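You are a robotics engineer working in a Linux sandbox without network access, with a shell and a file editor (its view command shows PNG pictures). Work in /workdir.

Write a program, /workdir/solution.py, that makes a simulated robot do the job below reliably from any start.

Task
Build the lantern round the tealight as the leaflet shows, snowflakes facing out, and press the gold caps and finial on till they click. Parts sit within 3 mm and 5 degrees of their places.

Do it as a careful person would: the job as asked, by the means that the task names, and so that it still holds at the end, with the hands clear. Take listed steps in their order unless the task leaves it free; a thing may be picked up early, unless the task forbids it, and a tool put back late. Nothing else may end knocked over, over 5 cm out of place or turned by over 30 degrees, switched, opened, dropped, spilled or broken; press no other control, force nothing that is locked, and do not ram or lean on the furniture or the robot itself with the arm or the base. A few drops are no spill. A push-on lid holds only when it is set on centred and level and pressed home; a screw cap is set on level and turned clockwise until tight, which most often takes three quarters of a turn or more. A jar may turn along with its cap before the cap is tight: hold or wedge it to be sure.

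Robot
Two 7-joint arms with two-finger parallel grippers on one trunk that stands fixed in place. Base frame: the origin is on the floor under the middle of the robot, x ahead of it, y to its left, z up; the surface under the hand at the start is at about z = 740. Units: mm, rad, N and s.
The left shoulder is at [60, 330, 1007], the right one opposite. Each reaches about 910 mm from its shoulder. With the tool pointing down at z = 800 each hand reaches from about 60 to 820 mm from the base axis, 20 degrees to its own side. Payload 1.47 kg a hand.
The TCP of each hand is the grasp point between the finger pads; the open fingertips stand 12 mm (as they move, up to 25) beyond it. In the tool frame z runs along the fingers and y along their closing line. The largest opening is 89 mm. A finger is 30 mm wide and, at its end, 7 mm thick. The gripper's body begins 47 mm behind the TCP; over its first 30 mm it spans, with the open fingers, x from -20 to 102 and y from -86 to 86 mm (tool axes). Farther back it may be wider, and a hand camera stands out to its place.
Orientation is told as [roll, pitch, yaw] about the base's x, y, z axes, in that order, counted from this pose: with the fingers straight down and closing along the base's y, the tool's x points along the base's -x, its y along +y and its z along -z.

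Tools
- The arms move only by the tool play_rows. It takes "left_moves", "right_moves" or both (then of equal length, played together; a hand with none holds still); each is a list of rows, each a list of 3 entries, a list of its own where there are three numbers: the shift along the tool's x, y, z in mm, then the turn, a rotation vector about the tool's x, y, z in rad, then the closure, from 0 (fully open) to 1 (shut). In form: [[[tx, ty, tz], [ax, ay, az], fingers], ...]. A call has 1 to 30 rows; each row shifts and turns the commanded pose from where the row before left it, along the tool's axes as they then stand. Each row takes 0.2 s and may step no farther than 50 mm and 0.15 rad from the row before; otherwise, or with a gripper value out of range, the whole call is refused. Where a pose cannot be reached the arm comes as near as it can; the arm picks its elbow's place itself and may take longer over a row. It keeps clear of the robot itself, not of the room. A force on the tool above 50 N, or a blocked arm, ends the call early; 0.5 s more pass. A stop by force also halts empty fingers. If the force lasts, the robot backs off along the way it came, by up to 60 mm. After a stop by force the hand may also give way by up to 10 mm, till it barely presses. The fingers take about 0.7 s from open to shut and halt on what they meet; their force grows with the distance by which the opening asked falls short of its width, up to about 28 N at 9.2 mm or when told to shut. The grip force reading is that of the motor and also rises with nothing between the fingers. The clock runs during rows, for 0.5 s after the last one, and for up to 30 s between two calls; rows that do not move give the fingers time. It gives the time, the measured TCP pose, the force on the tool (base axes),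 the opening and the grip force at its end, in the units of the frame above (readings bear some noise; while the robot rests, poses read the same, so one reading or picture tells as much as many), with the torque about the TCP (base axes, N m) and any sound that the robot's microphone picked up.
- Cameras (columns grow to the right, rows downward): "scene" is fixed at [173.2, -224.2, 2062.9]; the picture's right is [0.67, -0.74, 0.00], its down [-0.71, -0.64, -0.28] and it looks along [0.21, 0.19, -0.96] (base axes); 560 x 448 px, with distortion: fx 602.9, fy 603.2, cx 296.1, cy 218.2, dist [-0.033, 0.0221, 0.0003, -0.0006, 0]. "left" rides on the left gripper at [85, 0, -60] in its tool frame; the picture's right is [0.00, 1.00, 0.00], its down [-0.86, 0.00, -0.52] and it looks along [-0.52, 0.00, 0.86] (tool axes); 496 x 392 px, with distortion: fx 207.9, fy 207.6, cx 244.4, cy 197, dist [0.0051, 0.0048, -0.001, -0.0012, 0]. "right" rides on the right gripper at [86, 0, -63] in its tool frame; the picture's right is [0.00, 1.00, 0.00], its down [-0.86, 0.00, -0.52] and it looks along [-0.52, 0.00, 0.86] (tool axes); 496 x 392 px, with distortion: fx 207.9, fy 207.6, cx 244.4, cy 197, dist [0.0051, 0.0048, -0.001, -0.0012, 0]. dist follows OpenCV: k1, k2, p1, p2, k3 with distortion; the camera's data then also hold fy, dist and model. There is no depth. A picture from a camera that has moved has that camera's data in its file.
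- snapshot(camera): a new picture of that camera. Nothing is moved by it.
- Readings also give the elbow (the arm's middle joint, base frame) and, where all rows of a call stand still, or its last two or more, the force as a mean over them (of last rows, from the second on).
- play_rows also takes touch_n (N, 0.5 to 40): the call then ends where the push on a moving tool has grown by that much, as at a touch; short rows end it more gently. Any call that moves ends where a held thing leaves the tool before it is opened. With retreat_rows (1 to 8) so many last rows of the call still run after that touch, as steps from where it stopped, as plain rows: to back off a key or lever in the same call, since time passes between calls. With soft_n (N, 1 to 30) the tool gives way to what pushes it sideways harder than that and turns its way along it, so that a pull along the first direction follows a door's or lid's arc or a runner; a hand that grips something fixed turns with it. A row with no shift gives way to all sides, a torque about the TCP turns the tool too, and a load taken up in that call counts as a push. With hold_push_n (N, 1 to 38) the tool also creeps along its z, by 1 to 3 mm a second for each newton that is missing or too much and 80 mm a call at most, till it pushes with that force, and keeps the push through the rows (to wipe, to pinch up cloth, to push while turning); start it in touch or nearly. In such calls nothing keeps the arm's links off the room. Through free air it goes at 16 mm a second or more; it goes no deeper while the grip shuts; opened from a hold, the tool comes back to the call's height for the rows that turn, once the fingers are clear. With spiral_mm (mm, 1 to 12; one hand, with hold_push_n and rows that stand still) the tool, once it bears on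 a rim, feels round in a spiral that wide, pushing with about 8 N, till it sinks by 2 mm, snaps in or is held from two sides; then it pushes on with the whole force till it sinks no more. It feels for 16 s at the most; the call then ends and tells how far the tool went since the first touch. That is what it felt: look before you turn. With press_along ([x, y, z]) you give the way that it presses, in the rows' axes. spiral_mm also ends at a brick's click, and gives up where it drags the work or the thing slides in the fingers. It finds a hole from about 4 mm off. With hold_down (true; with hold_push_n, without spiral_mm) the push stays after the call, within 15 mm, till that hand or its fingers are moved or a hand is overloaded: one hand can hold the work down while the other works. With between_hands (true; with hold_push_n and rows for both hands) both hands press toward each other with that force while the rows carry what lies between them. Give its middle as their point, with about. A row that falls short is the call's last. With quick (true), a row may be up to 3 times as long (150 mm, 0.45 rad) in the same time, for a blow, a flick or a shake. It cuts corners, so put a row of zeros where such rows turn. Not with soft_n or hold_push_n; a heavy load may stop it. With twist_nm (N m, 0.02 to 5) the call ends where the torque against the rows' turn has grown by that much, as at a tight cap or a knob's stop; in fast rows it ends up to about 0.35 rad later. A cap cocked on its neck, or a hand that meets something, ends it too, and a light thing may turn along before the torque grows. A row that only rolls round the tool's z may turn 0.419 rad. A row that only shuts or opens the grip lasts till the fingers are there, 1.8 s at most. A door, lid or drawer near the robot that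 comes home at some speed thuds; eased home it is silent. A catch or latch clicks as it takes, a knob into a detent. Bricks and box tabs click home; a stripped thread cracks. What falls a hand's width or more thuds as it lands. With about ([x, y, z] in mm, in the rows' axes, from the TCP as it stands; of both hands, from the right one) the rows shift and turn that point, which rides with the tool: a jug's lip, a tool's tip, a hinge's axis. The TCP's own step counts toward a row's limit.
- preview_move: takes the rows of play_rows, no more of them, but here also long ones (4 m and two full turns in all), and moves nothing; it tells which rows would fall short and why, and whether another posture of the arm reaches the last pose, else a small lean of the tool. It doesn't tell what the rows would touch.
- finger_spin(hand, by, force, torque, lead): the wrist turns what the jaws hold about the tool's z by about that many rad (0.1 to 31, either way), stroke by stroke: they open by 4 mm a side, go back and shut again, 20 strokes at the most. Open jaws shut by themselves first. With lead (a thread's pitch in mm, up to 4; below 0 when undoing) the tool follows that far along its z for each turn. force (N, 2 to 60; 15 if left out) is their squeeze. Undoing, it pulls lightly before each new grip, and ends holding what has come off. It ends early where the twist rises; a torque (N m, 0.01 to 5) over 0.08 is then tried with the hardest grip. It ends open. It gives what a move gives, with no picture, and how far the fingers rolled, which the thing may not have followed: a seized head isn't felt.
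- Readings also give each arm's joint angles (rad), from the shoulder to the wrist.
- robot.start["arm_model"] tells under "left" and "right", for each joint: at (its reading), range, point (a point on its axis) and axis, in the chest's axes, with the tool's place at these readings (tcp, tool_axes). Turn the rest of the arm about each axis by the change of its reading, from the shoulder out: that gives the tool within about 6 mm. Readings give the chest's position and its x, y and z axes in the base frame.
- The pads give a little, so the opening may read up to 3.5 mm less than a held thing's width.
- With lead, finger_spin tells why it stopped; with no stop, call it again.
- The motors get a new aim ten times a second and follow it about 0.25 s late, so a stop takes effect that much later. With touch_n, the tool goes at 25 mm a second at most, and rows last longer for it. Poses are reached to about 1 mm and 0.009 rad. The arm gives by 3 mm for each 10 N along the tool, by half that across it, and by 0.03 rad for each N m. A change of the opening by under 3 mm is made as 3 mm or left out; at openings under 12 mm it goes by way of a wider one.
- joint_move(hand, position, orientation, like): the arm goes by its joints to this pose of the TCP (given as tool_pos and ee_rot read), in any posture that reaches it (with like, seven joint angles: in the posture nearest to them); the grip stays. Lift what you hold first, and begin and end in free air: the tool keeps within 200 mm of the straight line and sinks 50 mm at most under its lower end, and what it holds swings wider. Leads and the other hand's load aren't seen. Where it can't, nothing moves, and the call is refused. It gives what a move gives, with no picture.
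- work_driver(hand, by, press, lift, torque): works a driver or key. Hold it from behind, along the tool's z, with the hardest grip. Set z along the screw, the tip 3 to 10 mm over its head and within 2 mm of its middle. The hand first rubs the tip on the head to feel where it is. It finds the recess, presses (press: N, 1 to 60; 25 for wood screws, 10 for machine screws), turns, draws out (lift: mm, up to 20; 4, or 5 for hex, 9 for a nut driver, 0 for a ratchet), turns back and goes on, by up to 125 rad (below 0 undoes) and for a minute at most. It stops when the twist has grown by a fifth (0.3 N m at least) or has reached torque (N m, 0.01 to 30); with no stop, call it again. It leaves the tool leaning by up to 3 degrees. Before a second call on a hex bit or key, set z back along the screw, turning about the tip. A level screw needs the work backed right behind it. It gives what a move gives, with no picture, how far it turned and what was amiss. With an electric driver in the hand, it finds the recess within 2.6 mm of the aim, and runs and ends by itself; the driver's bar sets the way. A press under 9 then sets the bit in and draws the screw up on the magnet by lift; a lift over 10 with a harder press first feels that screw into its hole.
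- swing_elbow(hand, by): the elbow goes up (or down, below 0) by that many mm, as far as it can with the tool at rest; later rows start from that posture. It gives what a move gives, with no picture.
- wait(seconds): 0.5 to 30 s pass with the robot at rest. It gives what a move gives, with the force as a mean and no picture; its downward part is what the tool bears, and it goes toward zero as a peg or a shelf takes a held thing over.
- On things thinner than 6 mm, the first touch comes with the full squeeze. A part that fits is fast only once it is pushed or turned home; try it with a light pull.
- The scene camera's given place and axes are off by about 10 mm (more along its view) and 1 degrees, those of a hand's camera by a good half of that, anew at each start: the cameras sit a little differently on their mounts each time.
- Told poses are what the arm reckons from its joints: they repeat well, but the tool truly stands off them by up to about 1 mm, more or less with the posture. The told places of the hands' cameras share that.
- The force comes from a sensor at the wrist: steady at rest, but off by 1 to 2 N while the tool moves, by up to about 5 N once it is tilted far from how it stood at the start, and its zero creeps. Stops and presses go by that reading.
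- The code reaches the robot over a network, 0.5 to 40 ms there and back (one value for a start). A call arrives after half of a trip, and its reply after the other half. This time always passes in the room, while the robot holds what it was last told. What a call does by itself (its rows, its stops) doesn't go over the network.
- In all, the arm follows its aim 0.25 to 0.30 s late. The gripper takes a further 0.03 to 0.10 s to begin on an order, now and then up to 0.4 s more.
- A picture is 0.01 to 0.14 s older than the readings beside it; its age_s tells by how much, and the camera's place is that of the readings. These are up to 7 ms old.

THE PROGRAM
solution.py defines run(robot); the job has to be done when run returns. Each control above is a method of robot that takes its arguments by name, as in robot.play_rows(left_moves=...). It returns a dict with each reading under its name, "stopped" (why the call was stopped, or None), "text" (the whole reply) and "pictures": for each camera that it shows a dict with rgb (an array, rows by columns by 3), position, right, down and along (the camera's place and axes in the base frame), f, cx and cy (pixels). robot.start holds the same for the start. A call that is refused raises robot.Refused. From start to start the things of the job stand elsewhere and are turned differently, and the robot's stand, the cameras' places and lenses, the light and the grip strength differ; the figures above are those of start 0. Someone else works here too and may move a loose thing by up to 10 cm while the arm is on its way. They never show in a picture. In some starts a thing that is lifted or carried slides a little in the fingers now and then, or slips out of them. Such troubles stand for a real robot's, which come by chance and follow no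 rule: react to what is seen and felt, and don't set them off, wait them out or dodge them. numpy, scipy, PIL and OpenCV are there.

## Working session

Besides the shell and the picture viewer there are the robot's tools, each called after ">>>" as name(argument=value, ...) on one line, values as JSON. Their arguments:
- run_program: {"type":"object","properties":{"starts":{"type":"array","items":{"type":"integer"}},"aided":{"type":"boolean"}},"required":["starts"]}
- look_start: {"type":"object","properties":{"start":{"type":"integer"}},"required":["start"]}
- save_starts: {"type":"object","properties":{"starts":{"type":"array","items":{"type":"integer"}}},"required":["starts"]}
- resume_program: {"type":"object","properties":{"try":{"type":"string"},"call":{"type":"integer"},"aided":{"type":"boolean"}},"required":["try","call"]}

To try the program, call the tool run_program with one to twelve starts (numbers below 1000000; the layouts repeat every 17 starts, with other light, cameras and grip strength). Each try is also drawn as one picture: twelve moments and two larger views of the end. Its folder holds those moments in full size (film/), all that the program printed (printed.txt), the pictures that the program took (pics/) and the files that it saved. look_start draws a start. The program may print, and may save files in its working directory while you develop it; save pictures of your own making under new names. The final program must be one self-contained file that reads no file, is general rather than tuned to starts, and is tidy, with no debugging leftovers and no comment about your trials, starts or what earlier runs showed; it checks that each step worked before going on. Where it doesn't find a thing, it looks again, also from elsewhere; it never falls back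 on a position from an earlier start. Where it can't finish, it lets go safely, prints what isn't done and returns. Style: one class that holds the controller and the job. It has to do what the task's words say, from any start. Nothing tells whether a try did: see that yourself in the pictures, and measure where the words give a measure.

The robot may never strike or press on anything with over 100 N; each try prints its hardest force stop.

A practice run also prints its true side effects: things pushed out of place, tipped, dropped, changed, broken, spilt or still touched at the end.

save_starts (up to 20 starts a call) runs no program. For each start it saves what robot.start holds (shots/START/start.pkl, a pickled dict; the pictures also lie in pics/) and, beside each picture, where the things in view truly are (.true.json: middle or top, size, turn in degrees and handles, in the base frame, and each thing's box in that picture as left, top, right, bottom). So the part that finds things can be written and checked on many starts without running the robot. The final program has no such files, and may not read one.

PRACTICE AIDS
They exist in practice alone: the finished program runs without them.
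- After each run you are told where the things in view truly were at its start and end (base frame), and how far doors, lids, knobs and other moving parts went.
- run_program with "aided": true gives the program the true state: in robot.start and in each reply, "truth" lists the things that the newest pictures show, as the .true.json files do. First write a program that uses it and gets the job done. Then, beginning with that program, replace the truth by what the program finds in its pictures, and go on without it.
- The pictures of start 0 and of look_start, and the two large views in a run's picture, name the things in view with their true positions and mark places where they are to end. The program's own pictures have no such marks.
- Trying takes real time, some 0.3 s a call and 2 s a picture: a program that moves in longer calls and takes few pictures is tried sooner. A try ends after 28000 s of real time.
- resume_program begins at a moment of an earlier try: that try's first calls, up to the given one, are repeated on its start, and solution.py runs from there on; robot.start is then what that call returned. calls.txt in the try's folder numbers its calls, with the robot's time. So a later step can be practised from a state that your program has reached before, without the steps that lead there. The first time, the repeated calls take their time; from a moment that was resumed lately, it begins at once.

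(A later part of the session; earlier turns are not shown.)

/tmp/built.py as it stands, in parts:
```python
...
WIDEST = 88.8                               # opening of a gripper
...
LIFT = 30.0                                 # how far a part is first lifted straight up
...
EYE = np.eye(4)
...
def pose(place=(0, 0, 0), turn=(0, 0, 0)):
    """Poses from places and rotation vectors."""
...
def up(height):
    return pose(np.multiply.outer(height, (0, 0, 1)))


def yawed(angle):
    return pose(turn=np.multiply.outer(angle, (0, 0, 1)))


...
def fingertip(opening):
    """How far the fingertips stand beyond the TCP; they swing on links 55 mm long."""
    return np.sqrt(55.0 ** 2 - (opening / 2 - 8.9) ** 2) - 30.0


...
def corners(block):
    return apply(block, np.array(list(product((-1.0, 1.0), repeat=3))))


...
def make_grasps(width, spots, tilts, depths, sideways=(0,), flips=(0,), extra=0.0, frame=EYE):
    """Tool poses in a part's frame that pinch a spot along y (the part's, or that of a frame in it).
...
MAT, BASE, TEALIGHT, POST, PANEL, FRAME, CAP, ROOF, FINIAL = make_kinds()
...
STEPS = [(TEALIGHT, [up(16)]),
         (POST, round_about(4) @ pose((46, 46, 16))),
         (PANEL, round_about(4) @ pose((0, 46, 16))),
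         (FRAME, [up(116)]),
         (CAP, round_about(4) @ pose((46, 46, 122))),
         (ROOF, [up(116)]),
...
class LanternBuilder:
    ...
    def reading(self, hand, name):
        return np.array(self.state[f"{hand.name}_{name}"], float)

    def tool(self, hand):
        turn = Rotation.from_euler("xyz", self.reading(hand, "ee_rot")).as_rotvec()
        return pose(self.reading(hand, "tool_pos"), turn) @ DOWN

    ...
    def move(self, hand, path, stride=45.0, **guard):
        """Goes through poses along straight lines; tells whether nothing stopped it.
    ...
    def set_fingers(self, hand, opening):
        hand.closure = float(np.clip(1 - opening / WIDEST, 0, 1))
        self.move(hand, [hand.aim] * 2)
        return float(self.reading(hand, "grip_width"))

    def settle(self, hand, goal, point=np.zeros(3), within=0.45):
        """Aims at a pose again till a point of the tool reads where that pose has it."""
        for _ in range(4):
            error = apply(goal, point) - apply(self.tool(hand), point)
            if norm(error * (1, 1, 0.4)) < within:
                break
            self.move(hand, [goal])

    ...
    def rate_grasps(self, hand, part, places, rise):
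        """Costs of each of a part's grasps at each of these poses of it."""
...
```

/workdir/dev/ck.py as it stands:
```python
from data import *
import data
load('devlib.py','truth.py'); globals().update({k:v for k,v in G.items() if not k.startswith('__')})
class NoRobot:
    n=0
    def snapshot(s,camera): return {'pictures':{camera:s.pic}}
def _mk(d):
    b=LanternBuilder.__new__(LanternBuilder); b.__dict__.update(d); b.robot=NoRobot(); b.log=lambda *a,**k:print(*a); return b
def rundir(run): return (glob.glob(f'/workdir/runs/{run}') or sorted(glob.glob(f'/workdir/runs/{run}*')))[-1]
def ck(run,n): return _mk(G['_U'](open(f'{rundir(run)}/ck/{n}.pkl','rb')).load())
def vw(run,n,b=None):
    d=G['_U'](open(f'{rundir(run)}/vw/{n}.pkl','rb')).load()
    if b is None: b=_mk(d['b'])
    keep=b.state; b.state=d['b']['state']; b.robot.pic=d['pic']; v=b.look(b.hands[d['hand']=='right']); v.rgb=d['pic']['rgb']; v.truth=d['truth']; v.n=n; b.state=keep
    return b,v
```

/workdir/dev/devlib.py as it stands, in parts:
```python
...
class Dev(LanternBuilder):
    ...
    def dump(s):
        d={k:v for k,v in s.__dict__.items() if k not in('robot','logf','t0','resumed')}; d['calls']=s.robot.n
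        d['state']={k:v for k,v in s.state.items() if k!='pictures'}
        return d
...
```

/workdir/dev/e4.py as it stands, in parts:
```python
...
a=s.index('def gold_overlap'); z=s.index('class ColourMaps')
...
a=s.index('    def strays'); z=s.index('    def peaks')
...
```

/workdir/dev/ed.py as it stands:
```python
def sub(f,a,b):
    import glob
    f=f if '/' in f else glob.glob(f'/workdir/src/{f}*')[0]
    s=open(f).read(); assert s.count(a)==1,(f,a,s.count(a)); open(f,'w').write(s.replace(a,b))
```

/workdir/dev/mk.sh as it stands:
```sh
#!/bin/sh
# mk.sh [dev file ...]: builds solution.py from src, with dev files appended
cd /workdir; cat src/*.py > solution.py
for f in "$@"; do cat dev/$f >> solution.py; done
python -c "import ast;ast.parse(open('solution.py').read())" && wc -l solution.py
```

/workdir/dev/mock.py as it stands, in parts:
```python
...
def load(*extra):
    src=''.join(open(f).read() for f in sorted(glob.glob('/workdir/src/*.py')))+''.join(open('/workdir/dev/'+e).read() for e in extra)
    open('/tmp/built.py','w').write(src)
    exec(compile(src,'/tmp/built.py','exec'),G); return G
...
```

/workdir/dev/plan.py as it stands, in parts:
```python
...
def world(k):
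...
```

View /workdir/pics/a.png

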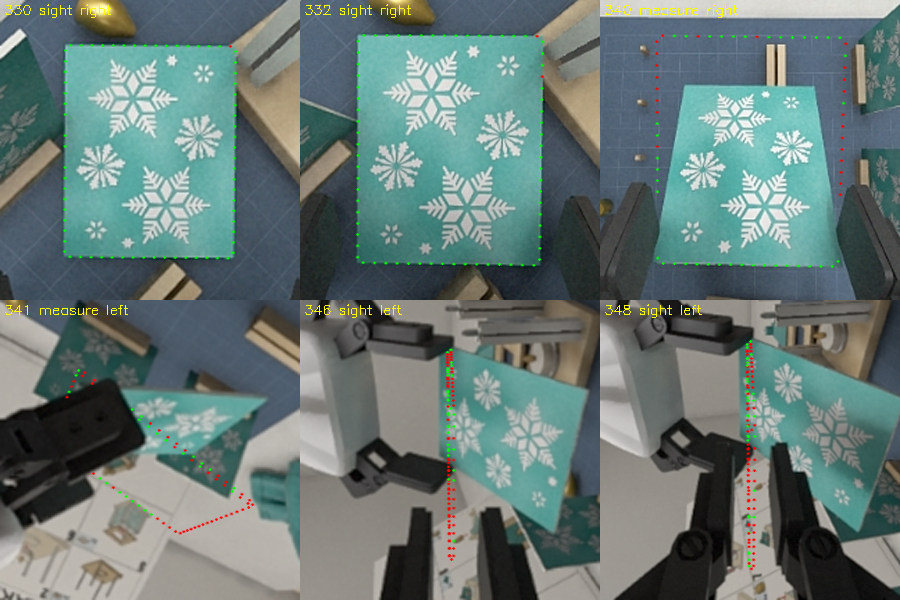

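```bash
cd /workdir/dev; python - <<'E'
from ck import *
import cv2,numpy as np,glob
d='/workdir/runs/044_start93/'
ims=[cv2.imread(glob.glob(d+f'ov/{n:04d}_*.png')[0]) for n in (394,396,422,424)]
top=np.hstack(ims)
raw=[cv2.resize(vw('044_start93',n)[1].rgb[...,::-1],(600,474)) for n in (396,481)]
cv2.imwrite('/workdir/pics/a.png',np.vstack([top,np.hstack(raw)]))
E
```

```text
(no output)
```

View /workdir/pics/a.png

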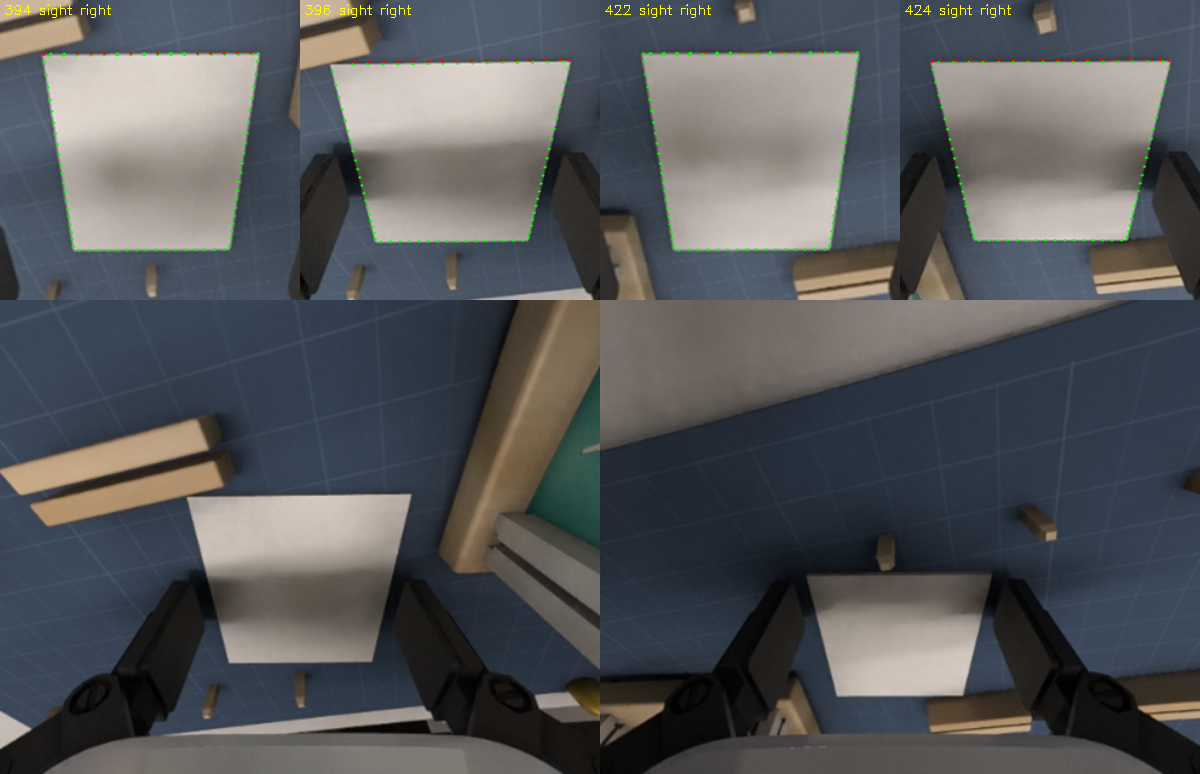

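```bash
cd /workdir/dev; cat > vw2ck.py <<'E'
# vw2ck.py RUN viewcall resumecall: makes a checkpoint from a saved view and points resume.txt at it
from ck import *
import sys
run,n,c=sys.argv[1],int(sys.argv[2]),int(sys.argv[3])
d=G['_U'](open(f'{rundir(run)}/vw/{n}.pkl','rb')).load()['b']; d['calls']=c; d['truth']={}
p=f'/workdir/dev/ck_{run}_{c}.pkl'; G['_P'](open(p,'wb')).dump(d); open('resume.txt','w').write(p); print(p,list(d))
E
python vw2ck.py 044_start93 396 395; cat full.py tlift.py; cat > tpinch.py <<'E'

def run(robot):
    b=Dev(robot); h=b.hands[1]; start=h.aim.copy()
    def rd(): return f"z{b.tool(h)[2,3]:.1f} F{b.reading(h,'wrist_force')} M{(100*b.reading(h,'moment'))} w{b.reading(h,'grip_width')} g{b.reading(h,'grasp_force')} rot{1000*b.reading(h,'ee_rot')[:2]}"
    for name,back,roll,opening in [('base',2.5,0,0),('soft',2.5,0,76),('deep2',0.5,0,0),('deep2soft',0.5,0,76),('deep4',-1.5,0,0),('deep4soft',-1.5,0,76),('roll+',2.5,0.012,0),('roll-',2.5,-0.012,0),('deep6',-3.5,0,0)]:
        s=start@pose(turn=(roll,0,0))
        b.move(h,[s@up(-8),s]); b.settle(h,s)
        b.move(h,[s@up(10)],1,touch_n=3); t=rd()
        b.move(h,[b.tool(h)@up(-back)]*3); u=rd()
        b.set_fingers(h,opening); v=rd()
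        b.move(h,[up(10)@h.aim],3); w=rd()
        b.move(h,[up(-10)@h.aim],3)
        b.set_fingers(h,WIDEST)
        print(name,'\n  touch',t,'\n  back ',u,'\n  shut ',v,'\n  lift ',w)
E
sh mk.sh devlib.py tpinch.py; head -n 3 ../runs/044_start93/calls.txt | cut -c1-150; sed -n 394,397p ../runs/044_start93/calls.txt | cut -c1-150
```

```text
/workdir/dev/ck_044_start93_395.pkl ['k', 'state', 'hands', 'parts', 'base', 'mat', 'clutter', 'last_seen', 'clicks', 'failed_grasps', 'pairs', 'chance', 'holders', 'furniture', 'calls', 'truth']
def run(robot):
    b=Dev(robot)
    try: b.run()
    except Exception: b.log(traceback.format_exc()); raise
    b.log('END',f"t{b.state['time']:.0f} real{_time.time()-b.t0:.0f}")
def run(robot):
    b=Dev(robot); kind=PANEL; p=b.loose(PANEL)[0]; P0=p.pose.copy()
    seat=[s for s in SEATS['panel'] if not b.filled(PANEL,s)][0]
    tips=(kind.tools@up(fingertip(kind.widths)-7))[:,None,None]
    print(b.hands[0].arm.low,b.hands[0].arm.high)
    for hi,sk in ((0,0.06),(1,0.06),(0,0.03)):
        h=b.hands[hi]; p.pose=P0
        sh=(kind.symmetry[:,None]@tips@pose(turn=np.outer(both(sk),(1,0,0)))@inv(tips)).reshape(len(tips),-1,4,4)
        t=b.rate_grasps(h,p,p.pose@sh,LIFT)+kind.costs[:,None]; t[kind.widths>2]=np.inf; g,k=np.unravel_index(t.argmin(),t.shape)
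        hold=inv(kind.tools[g])@inv(sh[g,k]); b.make_room(h,[p.pose@inv(hold)])
        def show(tag):
            T=b.tool(h); print(tag,T[:3,3].round(1),'err',(T-h.aim)[:3,3].round(1),'ny',round(T[2,1],3),round(T[1,1],3),'F',b.reading(h,'wrist_force'),'M',b.reading(h,'moment'),'w',b.reading(h,'grip_width'),'e',b.reading(h,'joint angles')[2:4])
        ok=b.grasp(h,p,hold,2); print(h.name,sk,ok,(p.pose@inv(hold))[:3,2].round(2)); show('shut')
        if not ok: continue
        T0=h.aim
        for i in range(1,9):
            b.move(h,[up(2*i)@T0]); show(2*i)
            if norm(b.reading(h,'wrist_force'))>11: break
        b.move(h,[T0],2); h.part=None; b.set_fingers(h,16); show('open')
        straight=p.pose@kind.symmetry[k//2]@kind.tools[g]
        b.move(h,[straight],2); b.move(h,[straight]); h.aim=straight; show('straight'); h.aim=b.tool(h)
        b.move(h,[T0],2); b.back_off(h,kind,2)
2268 solution.py
1 5.6 s play_rows
2 6.9 s swing_elbow
3 10.3 s play_rows
394 865.7 s snapshot
395 868.5 s play_rows
396 868.5 s snapshot
397 871.1 s play_rows
```

>>> resume_program(try="044_start93", call=395)

```text
start 93: the program ran to its end; ended at 988 s after 73 calls; force stops 0; side effects: none; picture: runs/045_start93/film.png
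truly, at the start (base frame, mm): battery tealight middle [632.0, 70.0, 765.0], turned -64.0 degrees; grooved post middle [455.0, 230.0, 798.0], turned -90.0 degrees; snowflake panel middle [589.0, 205.0, 798.0], turned -90.0 degrees; grooved post middle [455.0, 175.0, 798.0], turned -90.0 degrees; snowflake panel middle [589.0, 90.0, 798.0], turned -90.0 degrees; grooved post middle [455.0, 120.0, 798.0], turned -90.0 degrees; snowflake panel middle [679.0, 205.0, 798.0], turned -90.0 degrees; grooved post middle [455.0, 65.0, 798.0], turned -90.0 degrees; snowflake panel middle [679.0, 90.0, 798.0], turned -90.0 degrees; crown frame middle [654.0, -247.0, 759.0], turned 91.0 degrees; lantern roof middle [655.0, -360.0, 774.0], turned -90.0 degrees; corner cap middle [750.0, -89.0, 748.0], turned -88.0 degrees; corner cap middle [410.0, -98.0, 756.0], turned 127.0 degrees; corner cap middle [751.0, -299.0, 748.0], turned -2.0 degrees; corner cap middle [445.0, -355.0, 756.0], turned -90.0 degrees; pointed finial middle [732.0, -50.0, 758.0], turned 23.0 degrees
truly, at the end (base frame, mm): grooved post middle [635.0, -44.0, 815.0], turned -103.0 degrees; snowflake panel middle [589.0, -34.0, 815.0], turned 169.0 degrees; grooved post middle [617.0, -134.0, 815.0], turned -101.0 degrees; snowflake panel middle [626.0, -89.0, 815.0], turned 79.0 degrees; grooved post middle [544.0, -26.0, 815.0], turned -97.0 degrees; snowflake panel middle [522.0, 54.0, 749.0], turned -102.0 degrees; grooved post middle [527.0, -116.0, 815.0], turned -99.0 degrees; snowflake panel middle [572.0, -125.0, 815.0], turned -12.0 degrees; crown frame middle [654.0, -247.0, 759.0], turned 91.0 degrees; lantern roof middle [655.0, -360.0, 774.0], turned -90.0 degrees; corner cap middle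 [750.0, -89.0, 748.0], turned -88.0 degrees; corner cap middle [410.0, -98.0, 756.0], turned 127.0 degrees; corner cap middle [751.0, -299.0, 748.0], turned -2.0 degrees; corner cap middle [445.0, -355.0, 756.0], turned -90.0 degrees; pointed finial middle [731.0, -51.0, 758.0], turned -65.0 degrees; blue project board middle [570.0, -70.0, 752.0], turned -90.0 degrees
 -1.] w88.7 g0.0 rot[0. 0.] 
  shut  z773.6 F[ 0.1 -2.1 14. ] M[-4. 16.  1.] w0.0 g9.1 rot[-7.  9.] 
  lift  z773.8 F[1.1 0.4 2.3] M[-3. 11. -1.] w0.0 g9.5 rot[0. 2.]
soft 
  touch z760.0 F[0.3 0.  0.1] M[-2.  5. -1.] w88.7 g0.1 rot[2. 0.] 
  back  z762.0 F[ 0.5  0.3 -0.3] M[-4.  8. -1.] w88.7 g0.0 rot[3. 0.] 
  shut  z766.1 F[-0.1  0.3  4.7] M[-7. 13.  0.] w76.9 g2.3 rot[2. 0.] 
  lift  z772.3 F[ 0.3  0.1 -0.4] M[-1.  6.  0.] w76.0 g0.1 rot[2. 0.]
deep2 
  touch z759.9 F[0.4 0.2 0.1] M[-3.  8.  0.] w88.7 g0.0 rot[0. 0.] 
  back  z759.9 F[ 0.3  0.5 -0.2] M[-8.  6.  0.] w88.7 g0.1 rot[0. 2.] 
  shut  z773.8 F[-1.3 -5.9 18.8] M[-15.  19.   5.] w0.0 g22.6 rot[-9.  9.] 
  lift  z773.8 F[2.1 0.  3.9] M[-4.  5. -2.] w0.0 g21.9 rot[-7.  5.]
deep2soft 
  touch z760.2 F[0.3 0.5 0.5] M[-2.  6. -1.] w88.7 g0.1 rot[0. 0.] 
  back  z760.2 F[0.2 0.1 0.4] M[-1.  8.  0.] w88.7 g0.3 rot[0. 2.] 
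  shut  z768.4 F[0.9 0.9 1. ] M[-7. 13. -1.] w71.6 g0.0 rot[-2.  5.] 
  lift  z775.8 F[ 0.4  0.4 -0.4] M[-5.  7. -1.] w76.0 g0.0 rot[-1.  7.]
deep4 
  touch z760.1 F[0.2 0.3 0.5] M[-4. 11. -2.] w88.7 g0.0 rot[0. 4.] 
  back  z760.0 F[0.6 0.3 2.5] M[-12.  17.  -1.] w88.7 g0.1 rot[0. 4.] 
  shut  z773.4 F[-0.4 -3.6 21.2] M[-11.  23.   0.] w0.0 g6.1 rot[-9.  7.] 
  lift  z773.9 F[4.2 1.  6.2] M[ 1.  5. -2.] w0.0 g6.1 rot[-7.  5.]
deep4soft 
  touch z760.1 F[0.4 0.3 0.1] M[-6.  8.  0.] w88.7 g0.2 rot[-2.  2.] 
  back  z759.9 F[0.3 0.5 2.1] M[-13.   9.   1.] w88.7 g0.5 rot[0. 2.] 
  shut  z766.2 F[-1.2 -0.8 11.4] M[-7. 21. -3.] w75.6 g4.2 rot[-3.  9.] 
  lift  z767.8 F[ 0.3  0.2 -0.2] M[-4.  7. -1.] w77.2 g0.0 rot[-2.  5.]
roll+ 
  touch z760.5 F[0.6 0.  0.6] M[-4. 10.  1.] w88.7 g0.2 rot[-9.  2.] 
  back  z762.6 F[ 0.5  0.2 -0.6] M[-2.  9.  0.] w88.4 g0.0 rot[-10.   2.] 
  shut  z773.9 F[-2.4 -8.4 16.2] M[-21.  18.   4.] w0.0 g22.2 rot[-9.  5.] 
  lift  z774.0 F[0.9 0.2 1.3] M[-1.  4.  1.] w0.0 g22.5 rot[-9.  0.]
roll- 
  touch z761.2 F[ 0.  -0.4  1. ] M[2. 8. 1.] w89.3 g0.4 rot[9. 2.] 
  back  z763.6 F[ 0.4  0.6 -0.5] M[-9.  7. -1.] w88.7 g0.0 rot[11.  2.] 
  shut  z773.6 F[ 0.5 -0.3 12.7] M[-2. 21.  0.] w0.0 g22.1 rot[ 0. 10.] 
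  lift  z774.0 F[1.2 0.8 1.2] M[-6.  7. -2.] w0.0 g22.3 rot[7. 2.]
deep6 
  touch z760.0 F[0.4 0.1 0.3] M[-2.  8. -1.] w88.7 g0.2 rot[-2.  2.] 
  back  z759.9 F[-1.7 -1.6  4.9] M[-14.  17.  -1.] w88.7 g0.3 rot[0. 0.] 
  shut  z773.6 F[-2.4 -5.9 23.5] M[-11.  29.   3.] w0.0 g22.1 rot[-5.  9.] 
  lift  z773.9 F[4.1 0.4 7.3] M[ 1.  6. -1.] w0.0 g21.6 rot[-5. 10.]
```

```bash
cd /workdir/dev; head -n 6 ../runs/045_start93/printed.txt; python - <<'E'
import cv2,numpy as np,glob
ims=[]
for r,ns in (('033_start47',(217,319,403)),('037_start71',(332,))):
    for n in ns:
        f=[x for x in sorted(glob.glob(f'/workdir/runs/{r}/ov/*.png')) if abs(int(x.split('/')[-1][:4])-n)<=1]
        print(r,n,f[-1:]); ims.append(cv2.imread(f[-1]))
cv2.imwrite('/workdir/pics/a.png',np.hstack(ims))
E
awk '($1>=402 && $1<=408)' ../runs/033_start47/trace.txt | cut -c1-120;  awk '($1>=331 && $1<=337)' ../runs/037_start71/trace.txt | cut -c1-120; grep -n "felt" -A1 ../runs/032*/log.txt | cut -c1-80
```

```text
base 
  touch z760.0 F[0.6 0.3 0.3] M[-6.  9.  0.] w88.7 g0.6 rot[0. 0.] 
  back  z761.8 F[ 0.2  0.1 -0.2] M[ 0.  4. -1.] w88.7 g0.0 rot[0. 0.] 
  shut  z773.6 F[ 0.1 -2.1 14. ] M[-4. 16.  1.] w0.0 g9.1 rot[-7.  9.] 
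  lift  z773.8 F[1.1 0.4 2.3] M[-3. 11. -1.] w0.0 g9.5 rot[0. 2.]
soft 
033_start47 217 ['/workdir/runs/033_start47/ov/0217_165.png']
033_start47 319 ['/workdir/runs/033_start47/ov/0319_339.png']
033_start47 403 ['/workdir/runs/033_start47/ov/0402_433.png']
037_start71 332 ['/workdir/runs/037_start71/ov/0332_311.png']
402 snap right
403 t819.7 play_rows right 1 {} [556.8, -263.4, 767.3] F[-0.2, 0.1, -1.2] w88.7  
404 t822.4 play_rows right 11 {'touch_n': 3} [556.8, -263.3, 760.4] F[-0.4, -0.7, -0.1] w88.7 stopped in row 11 (right h
405 t823.2 play_rows right 1 {} [556.3, -263.1, 762.5] F[0.0, 0.1, -1.1] w88.7  
406 t824.6 play_rows right 2 {} [557.5, -263.3, 764.4] F[-0.4, 0.0, 2.8] w80.0  
407 t826.0 play_rows right 4 {} [556.9, -263.3, 793.0] F[-0.3, -0.4, -1.3] w80.0  
408 t829.7 play_rows right 14 {} [534.7, -169.8, 923.1] F[0.0, -0.2, -1.5] w80.0  
331 t657.0 play_rows right 11 {'touch_n': 5} [520.2, 7.6, 775.6] F[-0.4, -0.3, -0.1] w88.8  
332 snap right
333 t659.7 play_rows right 11 {'touch_n': 3} [522.2, 5.1, 772.0] F[-1.2, -0.9, 1.3] w88.8 stopped in row 10 (right hand)
334 t660.4 play_rows right 1 {} [521.5, 6.1, 773.8] F[-0.6, -0.3, 0.0] w88.8  
335 t662.1 play_rows right 2 {} [521.5, 6.8, 774.5] F[-1.4, 1.1, 2.1] w80.1  
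336 t663.5 play_rows right 4 {} [521.6, 5.6, 803.6] F[0.8, 0.5, -0.8] w80.1  
337 t670.5 play_rows right 30 {} [440.5, 60.4, 920.1] F[0.0, 0.5, -0.6] w80.1  
37:220 felt 3.18
38-221 width 80.10
--
196:357 felt 3.68
197-358 width 80.10
--
289:468 felt 3.40
290-469 width 80.10
--
366:538 felt 3.10
367-539 width 80.10
```

View /workdir/pics/a.png

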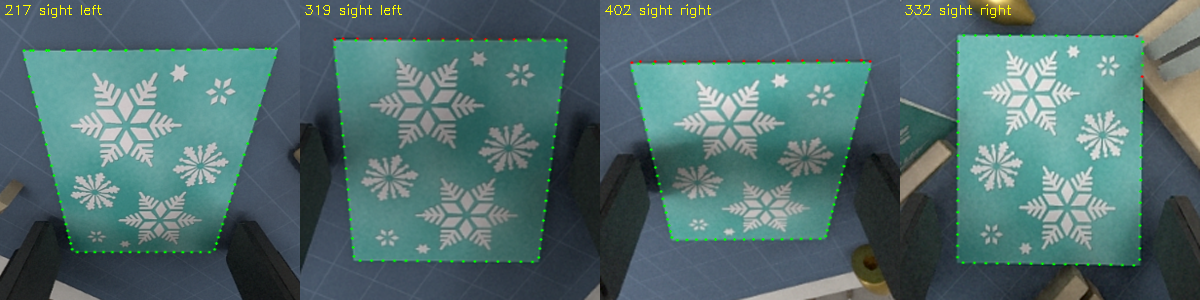

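```bash
cd /workdir/dev; python - <<'E'
import cv2,numpy as np,glob
ims=[]
d=glob.glob('/workdir/runs/032*')[0]
for n in (218,355,466,536):
    f=[x for x in sorted(glob.glob(d+'/ov/*.png')) if abs(int(x.split('/')[-1][:4])-n)<=1]
    print(n,f[-1:]); ims.append(cv2.imread(f[-1]))
cv2.imwrite('/workdir/pics/a.png',np.hstack(ims))
E
cat > tpinch.py <<'E'

def run(robot):
    b=Dev(robot); h=b.hands[1]; start=h.aim.copy()
    def rd(): return f"z{b.tool(h)[2,3]:.1f} tip{b.tool(h)[2,3]-fingertip(b.reading(h,'grip_width')):.1f} F{b.reading(h,'wrist_force')[2]} w{b.reading(h,'grip_width')} g{b.reading(h,'grasp_force')}"
    tip=up(15)
    for name,back,turn,steps in [('high',3.9,(0,0,0),[0]),('steps',2.5,(0,0,0),[85.5,82,79,76]),('lean15',2.5,(0,0.26,0),[0]),('lean-15',2.5,(0,-0.26,0),[0]),('lean30',2.3,(0,0.52,0),[0]),('lean45',2.3,(0,0.78,0),[0]),('yaw',2.5,(0,0,0.06),[0]),('lean30deep',0,(0,0.52,0),[0])]:
        s=up(15*abs(np.sin(turn[1])))@start@tip@pose(turn=turn)@inv(tip)
        b.move(h,[up(8)@s,s]); b.settle(h,s)
        b.move(h,[up(-14)@s],1,touch_n=3); out=[rd()]
        b.move(h,[up(back*np.cos(turn[1]))@b.tool(h)]*2); out+=[rd()]
        for o in steps: b.set_fingers(h,o); out+=[rd()]
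        ok=b.reading(h,'grip_width')>78
        if ok:
            b.move(h,[up(10)@h.aim],3); out+=[rd()]
            b.move(h,[up(-10)@h.aim],3)
        b.set_fingers(h,WIDEST)
        print(name,ok,' | '.join(out))
E
sh mk.sh devlib.py tpinch.py
```

```text
218 []
2271 solution.pyTraceback (most recent call last):
  File "<stdin>", line 6, in <module>
IndexError: list index out of range
```

View /workdir/pics/a.png

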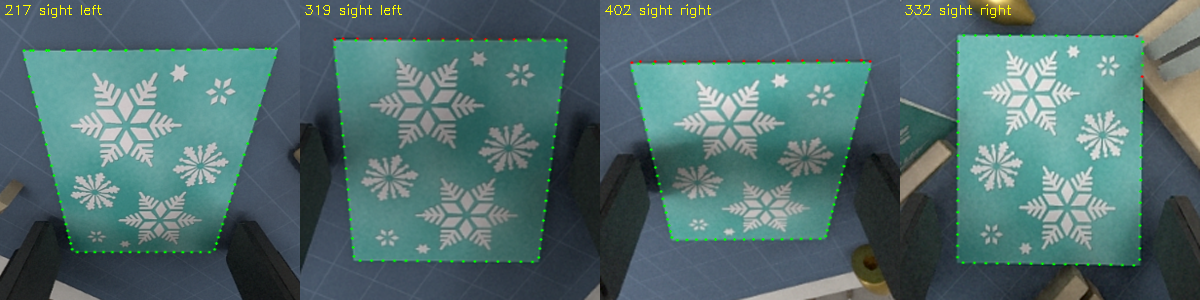

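>>> resume_program(try="044_start93", call=395)

```text
start 93: the program ran to its end; ended at 952 s after 58 calls; force stops 0; side effects: none; picture: runs/046_start93/film.png
truly, at the start (base frame, mm): battery tealight middle [632.0, 70.0, 765.0], turned -64.0 degrees; grooved post middle [455.0, 230.0, 798.0], turned -90.0 degrees; snowflake panel middle [589.0, 205.0, 798.0], turned -90.0 degrees; grooved post middle [455.0, 175.0, 798.0], turned -90.0 degrees; snowflake panel middle [589.0, 90.0, 798.0], turned -90.0 degrees; grooved post middle [455.0, 120.0, 798.0], turned -90.0 degrees; snowflake panel middle [679.0, 205.0, 798.0], turned -90.0 degrees; grooved post middle [455.0, 65.0, 798.0], turned -90.0 degrees; snowflake panel middle [679.0, 90.0, 798.0], turned -90.0 degrees; crown frame middle [654.0, -247.0, 759.0], turned 91.0 degrees; lantern roof middle [655.0, -360.0, 774.0], turned -90.0 degrees; corner cap middle [750.0, -89.0, 748.0], turned -88.0 degrees; corner cap middle [410.0, -98.0, 756.0], turned 127.0 degrees; corner cap middle [751.0, -299.0, 748.0], turned -2.0 degrees; corner cap middle [445.0, -355.0, 756.0], turned -90.0 degrees; pointed finial middle [732.0, -50.0, 758.0], turned 23.0 degrees
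truly, at the end (base frame, mm): grooved post middle [635.0, -44.0, 815.0], turned -103.0 degrees; snowflake panel middle [589.0, -34.0, 815.0], turned 169.0 degrees; grooved post middle [617.0, -134.0, 815.0], turned -101.0 degrees; snowflake panel middle [626.0, -90.0, 815.0], turned 79.0 degrees; grooved post middle [544.0, -26.0, 815.0], turned -97.0 degrees; snowflake panel middle [522.0, 52.0, 749.0], turned -102.0 degrees; grooved post middle [527.0, -116.0, 815.0], turned -99.0 degrees; snowflake panel middle [572.0, -125.0, 815.0], turned -12.0 degrees; crown frame middle [654.0, -247.0, 759.0], turned 91.0 degrees; lantern roof middle [655.0, -360.0, 774.0], turned -90.0 degrees; corner cap middle [750.0, -89.0, 748.0], turned -88.0 degrees; corner cap middle [751.0, -299.0, 748.0], turned -2.0 degrees; pointed finial middle [731.0, -51.0, 758.0], turned -65.0 degrees; blue project board middle [570.0, -70.0, 752.0], turned -90.0 degrees; lantern base middle [581.0, -80.0, 814.0], turned -101.0 degrees; lantern leaflet middle [882.0, -88.0, 873.0], turned -92.0 degrees
high False z760.0 tip747.9 F0.1 w88.7 g0.7 | z764.2 tip752.1 F-0.4 w88.7 g0.1 | z773.9 tip749.6 F13.9 w0.0 g22.1
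steps False z760.1 tip748.0 F0.3 w88.7 g0.9 | z762.1 tip750.0 F-0.6 w88.7 g0.0 | z762.1 tip748.8 F-0.2 w85.7 g0.1 | z762.8 tip748.0 F1.0 w81.5 g0.6 | z764.6 tip748.8 F3.0 w78.8 g2.5 | z766.4 tip749.7 F1.8 w76.0 g0.0
lean15 True z763.8 tip751.7 F-0.3 w88.7 g0.1 | z765.8 tip753.7 F-0.3 w88.7 g0.0 | z767.1 tip751.7 F3.6 w79.9 g28.4 | z775.5 tip760.1 F-0.5 w79.9 g27.8
lean-15 True z763.4 tip751.2 F0.7 w88.4 g0.1 | z765.6 tip753.4 F-0.3 w88.4 g0.1 | z767.3 tip751.9 F4.1 w79.9 g28.0 | z775.9 tip760.5 F-0.8 w79.9 g28.0
lean30 True z766.2 tip754.0 F0.9 w88.4 g0.1 | z767.8 tip755.6 F-0.2 w88.4 g0.1 | z769.1 tip753.7 F3.9 w79.9 g28.1 | z778.3 tip762.9 F-0.6 w79.9 g27.2
lean45 True z767.1 tip754.9 F0.9 w88.4 g0.2 | z768.0 tip755.8 F0.1 w88.4 g0.0 | z769.7 tip754.3 F2.6 w79.9 g27.0 | z778.7 tip763.3 F-0.6 w79.9 g27.1
yaw False z760.0 tip747.9 F0.4 w88.7 g0.1 | z762.1 tip750.0 F-0.4 w88.7 g0.1 | z773.9 tip749.6 F13.4 w0.0 g21.9
lean30deep True z765.8 tip753.7 F0.1 w88.7 g0.2 | z765.8 tip753.7 F0.0 w88.7 g0.1 | z769.4 tip754.0 F5.3 w79.9 g26.2 | z776.0 tip760.6 F-0.4 w79.9 g26.4
```

```bash
cd /workdir/dev; cat ed.py; for r in 111 94; do grep -v "identify\|found\|green" ../runs/044_start$r/log.txt | sed -n 2,12p | cut -c1-140; n=$(grep -m1 "width 5" ../runs/044_start$r/log.txt | cut -d' ' -f1); awk -v n=$n '($1>=n-2 && $1<=n+4)' ../runs/044_start$r/trace.txt | cut -c1-200; done; grep -h -A2 "width 5\." ../runs/04[4]*/log.txt ../runs/034*/log.txt ../runs/027*/log.txt | grep lantern | cut -c1-80
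```

```text
def sub(f,a,b):
    import glob
    f=f if '/' in f else glob.glob(f'/workdir/src/{f}*')[0]
    s=open(f).read(); assert s.count(a)==1,(f,a,s.count(a)); open(f,'w').write(s.replace(a,b))
80 == CK stock t170 real219
83 sight base right 0.97 149 0.41
85 sight base right 0.79 130 0.12
88 width 5.30
97 lantern 0.42 [ 1.5 -1.9  0.2] -16
97 lantern 0.85 [ 0.3 -0.4  0.1] -1
97 choice tealight right 6.87 [648.8  33.3 747.5] z [ 0. -0. -1.] 
100 sight tealight right 0.00 0 0.00
102 sight tealight right 0.00 0 0.00
103 width 36.70
103 lift [ 0. -0.  0.] [-0.3  0.   0. ]
86 t180.2 play_rows right 1 {} [664.2, -165.3, 871.1] F[-0.4, -0.4, 0.0] w18.7  
87 t181.0 play_rows right 1 {} [664.2, -166.5, 871.1] F[-0.6, -0.2, -0.2] w18.7  
88 t182.1 play_rows right 2 {} [664.2, -166.4, 871.1] F[-0.7, -0.2, -0.1] w5.3  
89 t185.2 play_rows right 13 {'touch_n': 15} [627.4, -165.8, 870.9] F[1.7, -0.2, -0.2] w5.5  
90 t186.4 play_rows right 2 {} [627.4, -165.8, 870.9] F[-0.1, -0.2, 0.2] w18.7  
91 t189.1 play_rows right 11 {'touch_n': 8} [626.6, -165.9, 923.3] F[-0.4, -0.1, 0.1] w18.7  
92 t191.5 play_rows right 9 {} [619.1, -67.1, 951.8] F[-0.1, -0.3, 0.1] w18.7  
76 == CK stock t165 real245
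79 sight base right 0.96 128 0.22
81 sight base right 0.94 128 0.21
82 width 5.10
91 lantern 0.88 [ 1.9 -2.1  0.1] -38
91 choice tealight right 6.53 [648.7  33.7 747.4] z [-0. -0. -1.] 
94 sight tealight right 0.00 0 0.00
96 sight tealight right 0.00 0 0.00
97 width 36.70
97 lift [0.  0.1 0. ] [0.6 0.1 0.1]
100 lantern 0.87 [ 0.3 -0.   0.6] 0
80 t179.0 play_rows right 11 {'touch_n': 5} [663.5, -165.7, 870.3] F[0.2, -0.1, 0.4] w18.4  
81 snap right
82 t180.2 play_rows right 2 {} [663.5, -165.9, 870.5] F[0.2, -0.3, -0.1] w5.1  
83 t183.4 play_rows right 13 {'touch_n': 15} [626.2, -165.2, 870.6] F[2.3, -0.4, 0.1] w5.1  
84 t184.6 play_rows right 2 {} [626.2, -165.2, 870.7] F[0.5, -0.1, 0.0] w18.9  
85 t187.4 play_rows right 11 {'touch_n': 8} [625.7, -166.0, 922.3] F[0.4, 0.1, 0.2] w18.9  
86 t189.2 play_rows right 6 {} [626.1, -85.6, 955.6] F[0.8, 0.1, 0.1] w18.9  
101 lantern 0.47 [ 1.  -1.6  0.2] -16
101 lantern 0.80 [0.5 0.  0. ] -1
97 lantern 0.42 [ 1.5 -1.9  0.2] -16
97 lantern 0.85 [ 0.3 -0.4  0.1] -1
104 lantern 0.81 [ 1.8 -2.1  0.1] -37
97 lantern 0.52 [ 2.4 -3.2 -0.1] -44
97 lantern 0.87 [ 0.3 -0.3  0. ] -2
98 lantern 0.31 [ 1.9 -1.2  0.3] -25
98 lantern 0.48 [ 0.1 -0.8  0.1] -4
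95 lantern 0.35 [ 0.9 -3.2  0.6] -14
95 lantern 0.82 [ 0.1 -0.2  0.2] -2
91 lantern 0.88 [ 1.9 -2.1  0.1] -38
96 lantern 0.40 [ 0.8 -1.3  0.6] -24
96 lantern 0.79 [ 0.2 -0.  -0.1] -2
95 lantern 0.55 [ 0.1 -1.8 -0.4] -17
95 lantern 0.85 [ 0.2 -0.2  0.3] -2
96 lantern 0.52 [ 0.1  1.1 -0. ] 16
96 lantern 0.83 [-0.2 -0.2  0.2] 1
99 lantern 0.53 [ 0.9 -2.5 -0.8] -16
99 lantern 0.87 [ 0.2 -0.5  0.2] 1
99 lantern 0.54 [ 1.5 -1.3 -0. ] -29
99 lantern 0.86 [-0.   0.1  0.1] -1
137 lantern 0.33 [ 0.6 -1.5  0.3] -19
137 lantern 0.52 [ 0.3 -0.  -0.7] -1
134 lantern 0.76 [ 1.9 -2.1  0.1] -31
98 lantern 0.50 [ 0.3 -1.7 -0.3] -20
98 lantern 0.84 [-0.1 -0.2  0.1] -2
98 lantern 0.46 [ 1.2 -1.4 -0.9] -19
98 lantern 0.83 [ 0.2 -0.2  0.2] -1
```

```bash
cd /workdir/dev; cat > e.py <<'E'
from ed import sub
sub('40','''    """Grasps of a flat-lying panel by its long edges, from either face; leaning pads use their lower corners."""
    return [make_grasps(80, [(0, 0, 0)], [tilt], [-1.5], [13 * np.sign(tilt) * (2 * flip - 1)], [flip],
                        5 + height / 20, up(height) @ pose(turn=(side, 0, 0)) @ yawed(np.pi / 2))[0]
''','''    """Grasps of a flat-lying panel by its long edges, from either face.

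    Leaning pads reach lower with their corners, where upright ones may ride over the edge.
    """
    return [make_grasps(80, [(0, 0, 0)], [tilt], [-1.5], [13 * np.sign(tilt) * (2 * flip - 1)], [flip],
                        3 + height / 20 + 8 * (tilt == 0), up(height) @ pose(turn=(side, 0, 0)) @ yawed(np.pi / 2))[0]
''')
E
python e.py; sh mk.sh devlib.py full.py; ls ../runs/044_start111/ck | sort -n | tr '\n' ' '; grep "CK\|choice cap" ../runs/044_start111/log.txt | tail -n 9 | cut -c1-120; cat plan.py; sed -n 1,30p data.py
```

```text
2262 solution.py
80.pkl 131.pkl 155.pkl 171.pkl 191.pkl 211.pkl 254.pkl 278.pkl 303.pkl 326.pkl 372.pkl 406.pkl 426.pkl 448.pkl 303 == CK panel t597 real832
326 == CK panel t644 real905
372 == CK crown frame t715 real978
378 choice cap right 3.81 [ 519.  -301.5  747.9] z [-0.1  0.1 -1. ] 
406 == CK cap t777 real1112
406 choice cap right 2.66 [ 544.9 -405.2  748.1] z [-0. -0. -1.] 
426 == CK cap t813 real1185
426 choice cap right 3.12 [ 509.1 -402.3  748. ] z [-0. -0. -1.] 
448 == CK cap t850 real1261
# kinematic dry run of the whole job on true layouts
from data import *
import time,sys,warnings
warnings.simplefilter('ignore')
load('truth.py'); globals().update({k:v for k,v in G.items() if not k.startswith('__')})
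np.set_printoptions(precision=1)
def world(k):
    b0,views,d=calibrated(k)
    try: fur,mat=pickle.load(open(f'/tmp/fur{k}.pkl','rb'))
    except Exception:
        for h in b0.hands: h.white=table_colour([v for v in views[:8] if v.hand is h])
        b0.map_room(views,740); b0.refine(b0.mat,views,(4,4,0.2),(0.0005,0.0005,0.02),(4,3,2,2))
        fur,mat=np.concatenate([b0.furniture,b0.mat.pose@MAT.boxes]),b0.mat.pose; pickle.dump((fur,mat),open(f'/tmp/fur{k}.pkl','wb'))
    r=Mock(k); b=LanternBuilder(r); truth_world(b,d['truth']); b.furniture=fur; b.clutter=list(fur[5:-1]); b.mat=Record(kind=MAT,pose=mat)
    b.holders=np.concatenate([p.pose@p.kind.stand for p in b.parts if p.kind in(POST,PANEL,FRAME)])
    for p in b.parts:
        if p.kind is CAP and p.pose[2,2]>0.99: p.pose=pose(p.pose[:3,3],turn_of(mat))
    b.look=lambda h:None; b.sight_part=lambda *a:True
    b.measure=lambda h,v,*a:Record(base=b.base.pose,sure=True)
    g=b.grasp
    def grasp(h,p,hold,w,*a):
        r.minw[h.name]=w; return g(h,p,hold,w,*a)
    b.grasp=grasp
    def press(h,forces,c): b.clicks+=len(forces)>2
    low=b.lower; b.lower=lambda h,*a:low(h,*a) and h.part is not None
    b.press=press; b.checkpoint=lambda t:0
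    r.st['stopped']=None
    def lose(p):
        t=p.pose; tilt=np.arccos(np.clip(t[2,2],-1,1)); hd=np.arctan2(t[1,2],t[0,2])
        p.pose=pose((*t[:2,3],748))@(p.kind.rests[0] if tilt<0.7 else yawed(hd)@up(p.kind.widths[0]/2)@pitched(np.pi/2)@up(-p.kind.middle[2]))
    b.twist=lambda *a:0.0; b.lose=lose; b.view_lantern=lambda:0; b.inspect=lambda k:0
    return b,r
if __name__=='__main__':
  for k in map(int,sys.argv[1:]):
    b,r=world(k); t0=time.time(); L=[]
    def log(*a,**kw):
        if a[0]=='choice': L.append(f"{a[1][:3]}{a[2][0].upper()}{a[3]:.0f}"+'*'*bool(a[-1]))
        elif a[0]=='press home': L.append(f'p{a[1][0].upper()}{np.degrees(np.arccos(-a[3][2])):.0f}')
        elif a[0] in('set down','hand over'): L.append(a[0].replace(' ','')+(str(a[3].round()) if a[0][0]=='h' else ''))
        elif a[0]=='TROUBLE' and (not L or L[-1]!=f'[{a[1]}]'): L.append(f'[{a[1]}]')
    b.log=log
    fw=b.find_way
    def find_way(h,g,c):
        try: return fw(h,g,c)
        except Trouble: L.append('~'); raise
    b.find_way=find_way
    try: b.build()
    except Trouble as t: L.append('FAILED')
    print(k,' '.join(L),f"t{r.st['time']:.0f} cpu{time.time()-t0:.0f}",flush=True)
from mock import *
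import cv2
from PIL import Image
class Replay:
    def __init__(s,start): s.start=start
    def snapshot(s,camera): return {'pictures':{camera:s.pic}}
def replay(path,cls='LanternBuilder'):
    d=pickle.load(open(glob.glob(f'/workdir/runs/{path}')[0]+'/data.pkl','rb'))
    r=Replay(d['start']); b=G[cls](r); views=[]
    for v in d['views']:
        b.state=v['state']; r.pic=v['pic']; w=b.look(b.hands[v['hand']=='right']); w.rgb=v['pic']['rgb']; w.raw=v; views.append(w)
    return b,views,d
def sheet(ims,cols,sc=1,name='a'):
    ims=[cv2.resize(i,None,fx=sc,fy=sc,interpolation=cv2.INTER_CUBIC if sc>1 else cv2.INTER_AREA) if sc!=1 else i for i in ims]
    H=max(i.shape[0] for i in ims);W=max(i.shape[1] for i in ims)
    ims=[np.pad(i,((0,H-i.shape[0]),(0,W-i.shape[1]),(0,0))) for i in ims]
    while len(ims)%cols: ims.append(np.zeros_like(ims[0]))
    Image.fromarray(np.vstack([np.hstack(ims[i:i+cols]) for i in range(0,len(ims),cols)])).save(f'/workdir/pics/{name}.png')
def drawn(sights,half=60,sc=4,tag='',centre=None,dots=True):
    v=sights[0].view; U=[];S=[]
    for s in sights:
        T=G['chained'](s.chain); sh=G['outline'](v,s.shape,T,s.covers)
        U.append(G['project'](v,G['apply'](T,s.shape.points[sh]))); sup=getattr(s,'support',[])
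        S.append(sup if len(sup)==len(sh) else np.zeros(len(sh),bool))
    s=sights[0]; c=G['project'](v,G['apply'](G['chained'](s.chain),s.shape.points)).mean(0) if centre is None else np.array(centre)
    c=np.clip(np.round(c),0,[495,391]).astype(int); U=np.vstack(U); S=np.hstack(S)
    im=np.pad((255*v.image.clip(0,1)**(0.75/2.2)).astype(np.uint8),((half,half),(half,half),(0,0)))[c[1]:c[1]+2*half,c[0]:c[0]+2*half]
    im=cv2.resize(im,None,fx=sc,fy=sc,interpolation=cv2.INTER_CUBIC)
    if dots:
      for u,ok in zip((U-c+half+0.5)*sc-0.5,S): cv2.circle(im,tuple(np.round(u*16).astype(int).tolist()),14,(0,255,0) if ok else (255,0,0),-1,cv2.LINE_AA,4)
```

```bash
cd /workdir/dev; cat > behind.py <<'E'
# which small parts are hard to take with the lantern built, for several pulls of the base
from plan import *
def built(b,base,upto):
    b.base.pose=base; b.base.seat=EYE
    for kind,seats in STEPS[:upto]:
        for p,s in zip([p for p in b.parts if p.kind is kind],seats): p.seat=s; p.pose=base@s
for k in map(int,sys.argv[1:]):
    b,r=world(k); b.log=lambda *a,**kw:0; B=b.base.pose.copy(); P0=[p.pose.copy() for p in b.parts]
    small=[p for p in b.parts if p.kind in (CAP,FINIAL,ROOF) and norm((p.pose-B)[:2,3])<230]
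    for p in small:
        out=[]
        for upto,dx,yaw in [(0,0,0),(0,37,0),(4,0,0),(4,15,0),(4,30,-0.15),(4,30,0),(4,37,-0.15),(4,37,0),(4,44,0)]:
            for q,t in zip(b.parts,P0): q.pose=t; q.seat=None
            built(b,pose((-dx,0,0))@B@yawed(yaw),upto)
            c=min((b.rate_grasps(h,p,p.pose@p.kind.symmetry,LIFT)+p.kind.costs[:,None]).min() for h in b.hands)
            out.append(f"{c:5.1f}")
        print(k,p.kind.name[:4].ljust(4),(p.pose-B)[:3,3].round(),f"up{p.pose[2,2]:.1f}",' '.join(out),flush=True)
E
(timeout 550 python behind.py 0 1 2 3 4 5 6 7 8 > /tmp/b1.txt 2>&1 &) ; timeout 550 python behind.py 9 10 11 12 13 14 15 16 > /tmp/b2.txt 2>&1; sleep 10; cat /tmp/b1.txt /tmp/b2.txt | awk '{m=0; for(i=NF-8;i<=NF;i++) if($i=="inf"||$i+0>6) m=1; if(m) print}'
```

```text
0 cap  [ 138. -103.   -8.] up1.0   inf   4.6   inf   4.9   4.6   4.9   4.5   4.6   4.5
3 fini [105.  75.  10.] up0.0   inf   3.3   6.4   6.0   4.5   4.5   3.8   3.9   3.0
4 cap  [-99. -74.   0.] up1.0   1.4   5.8   2.7   3.4   4.7   5.6   4.7   7.7   7.7
8 cap  [140. -19.  -8.] up1.0   inf   5.3   inf   inf   inf   inf   inf   inf   5.3
8 fini [109.  15.  10.] up0.0   inf   6.8   inf   inf   5.5   4.9   4.9   4.9   4.9
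9 cap  [100. -14.   0.] up1.0   inf   4.0   inf   inf   inf   inf   5.4   inf   5.4
```

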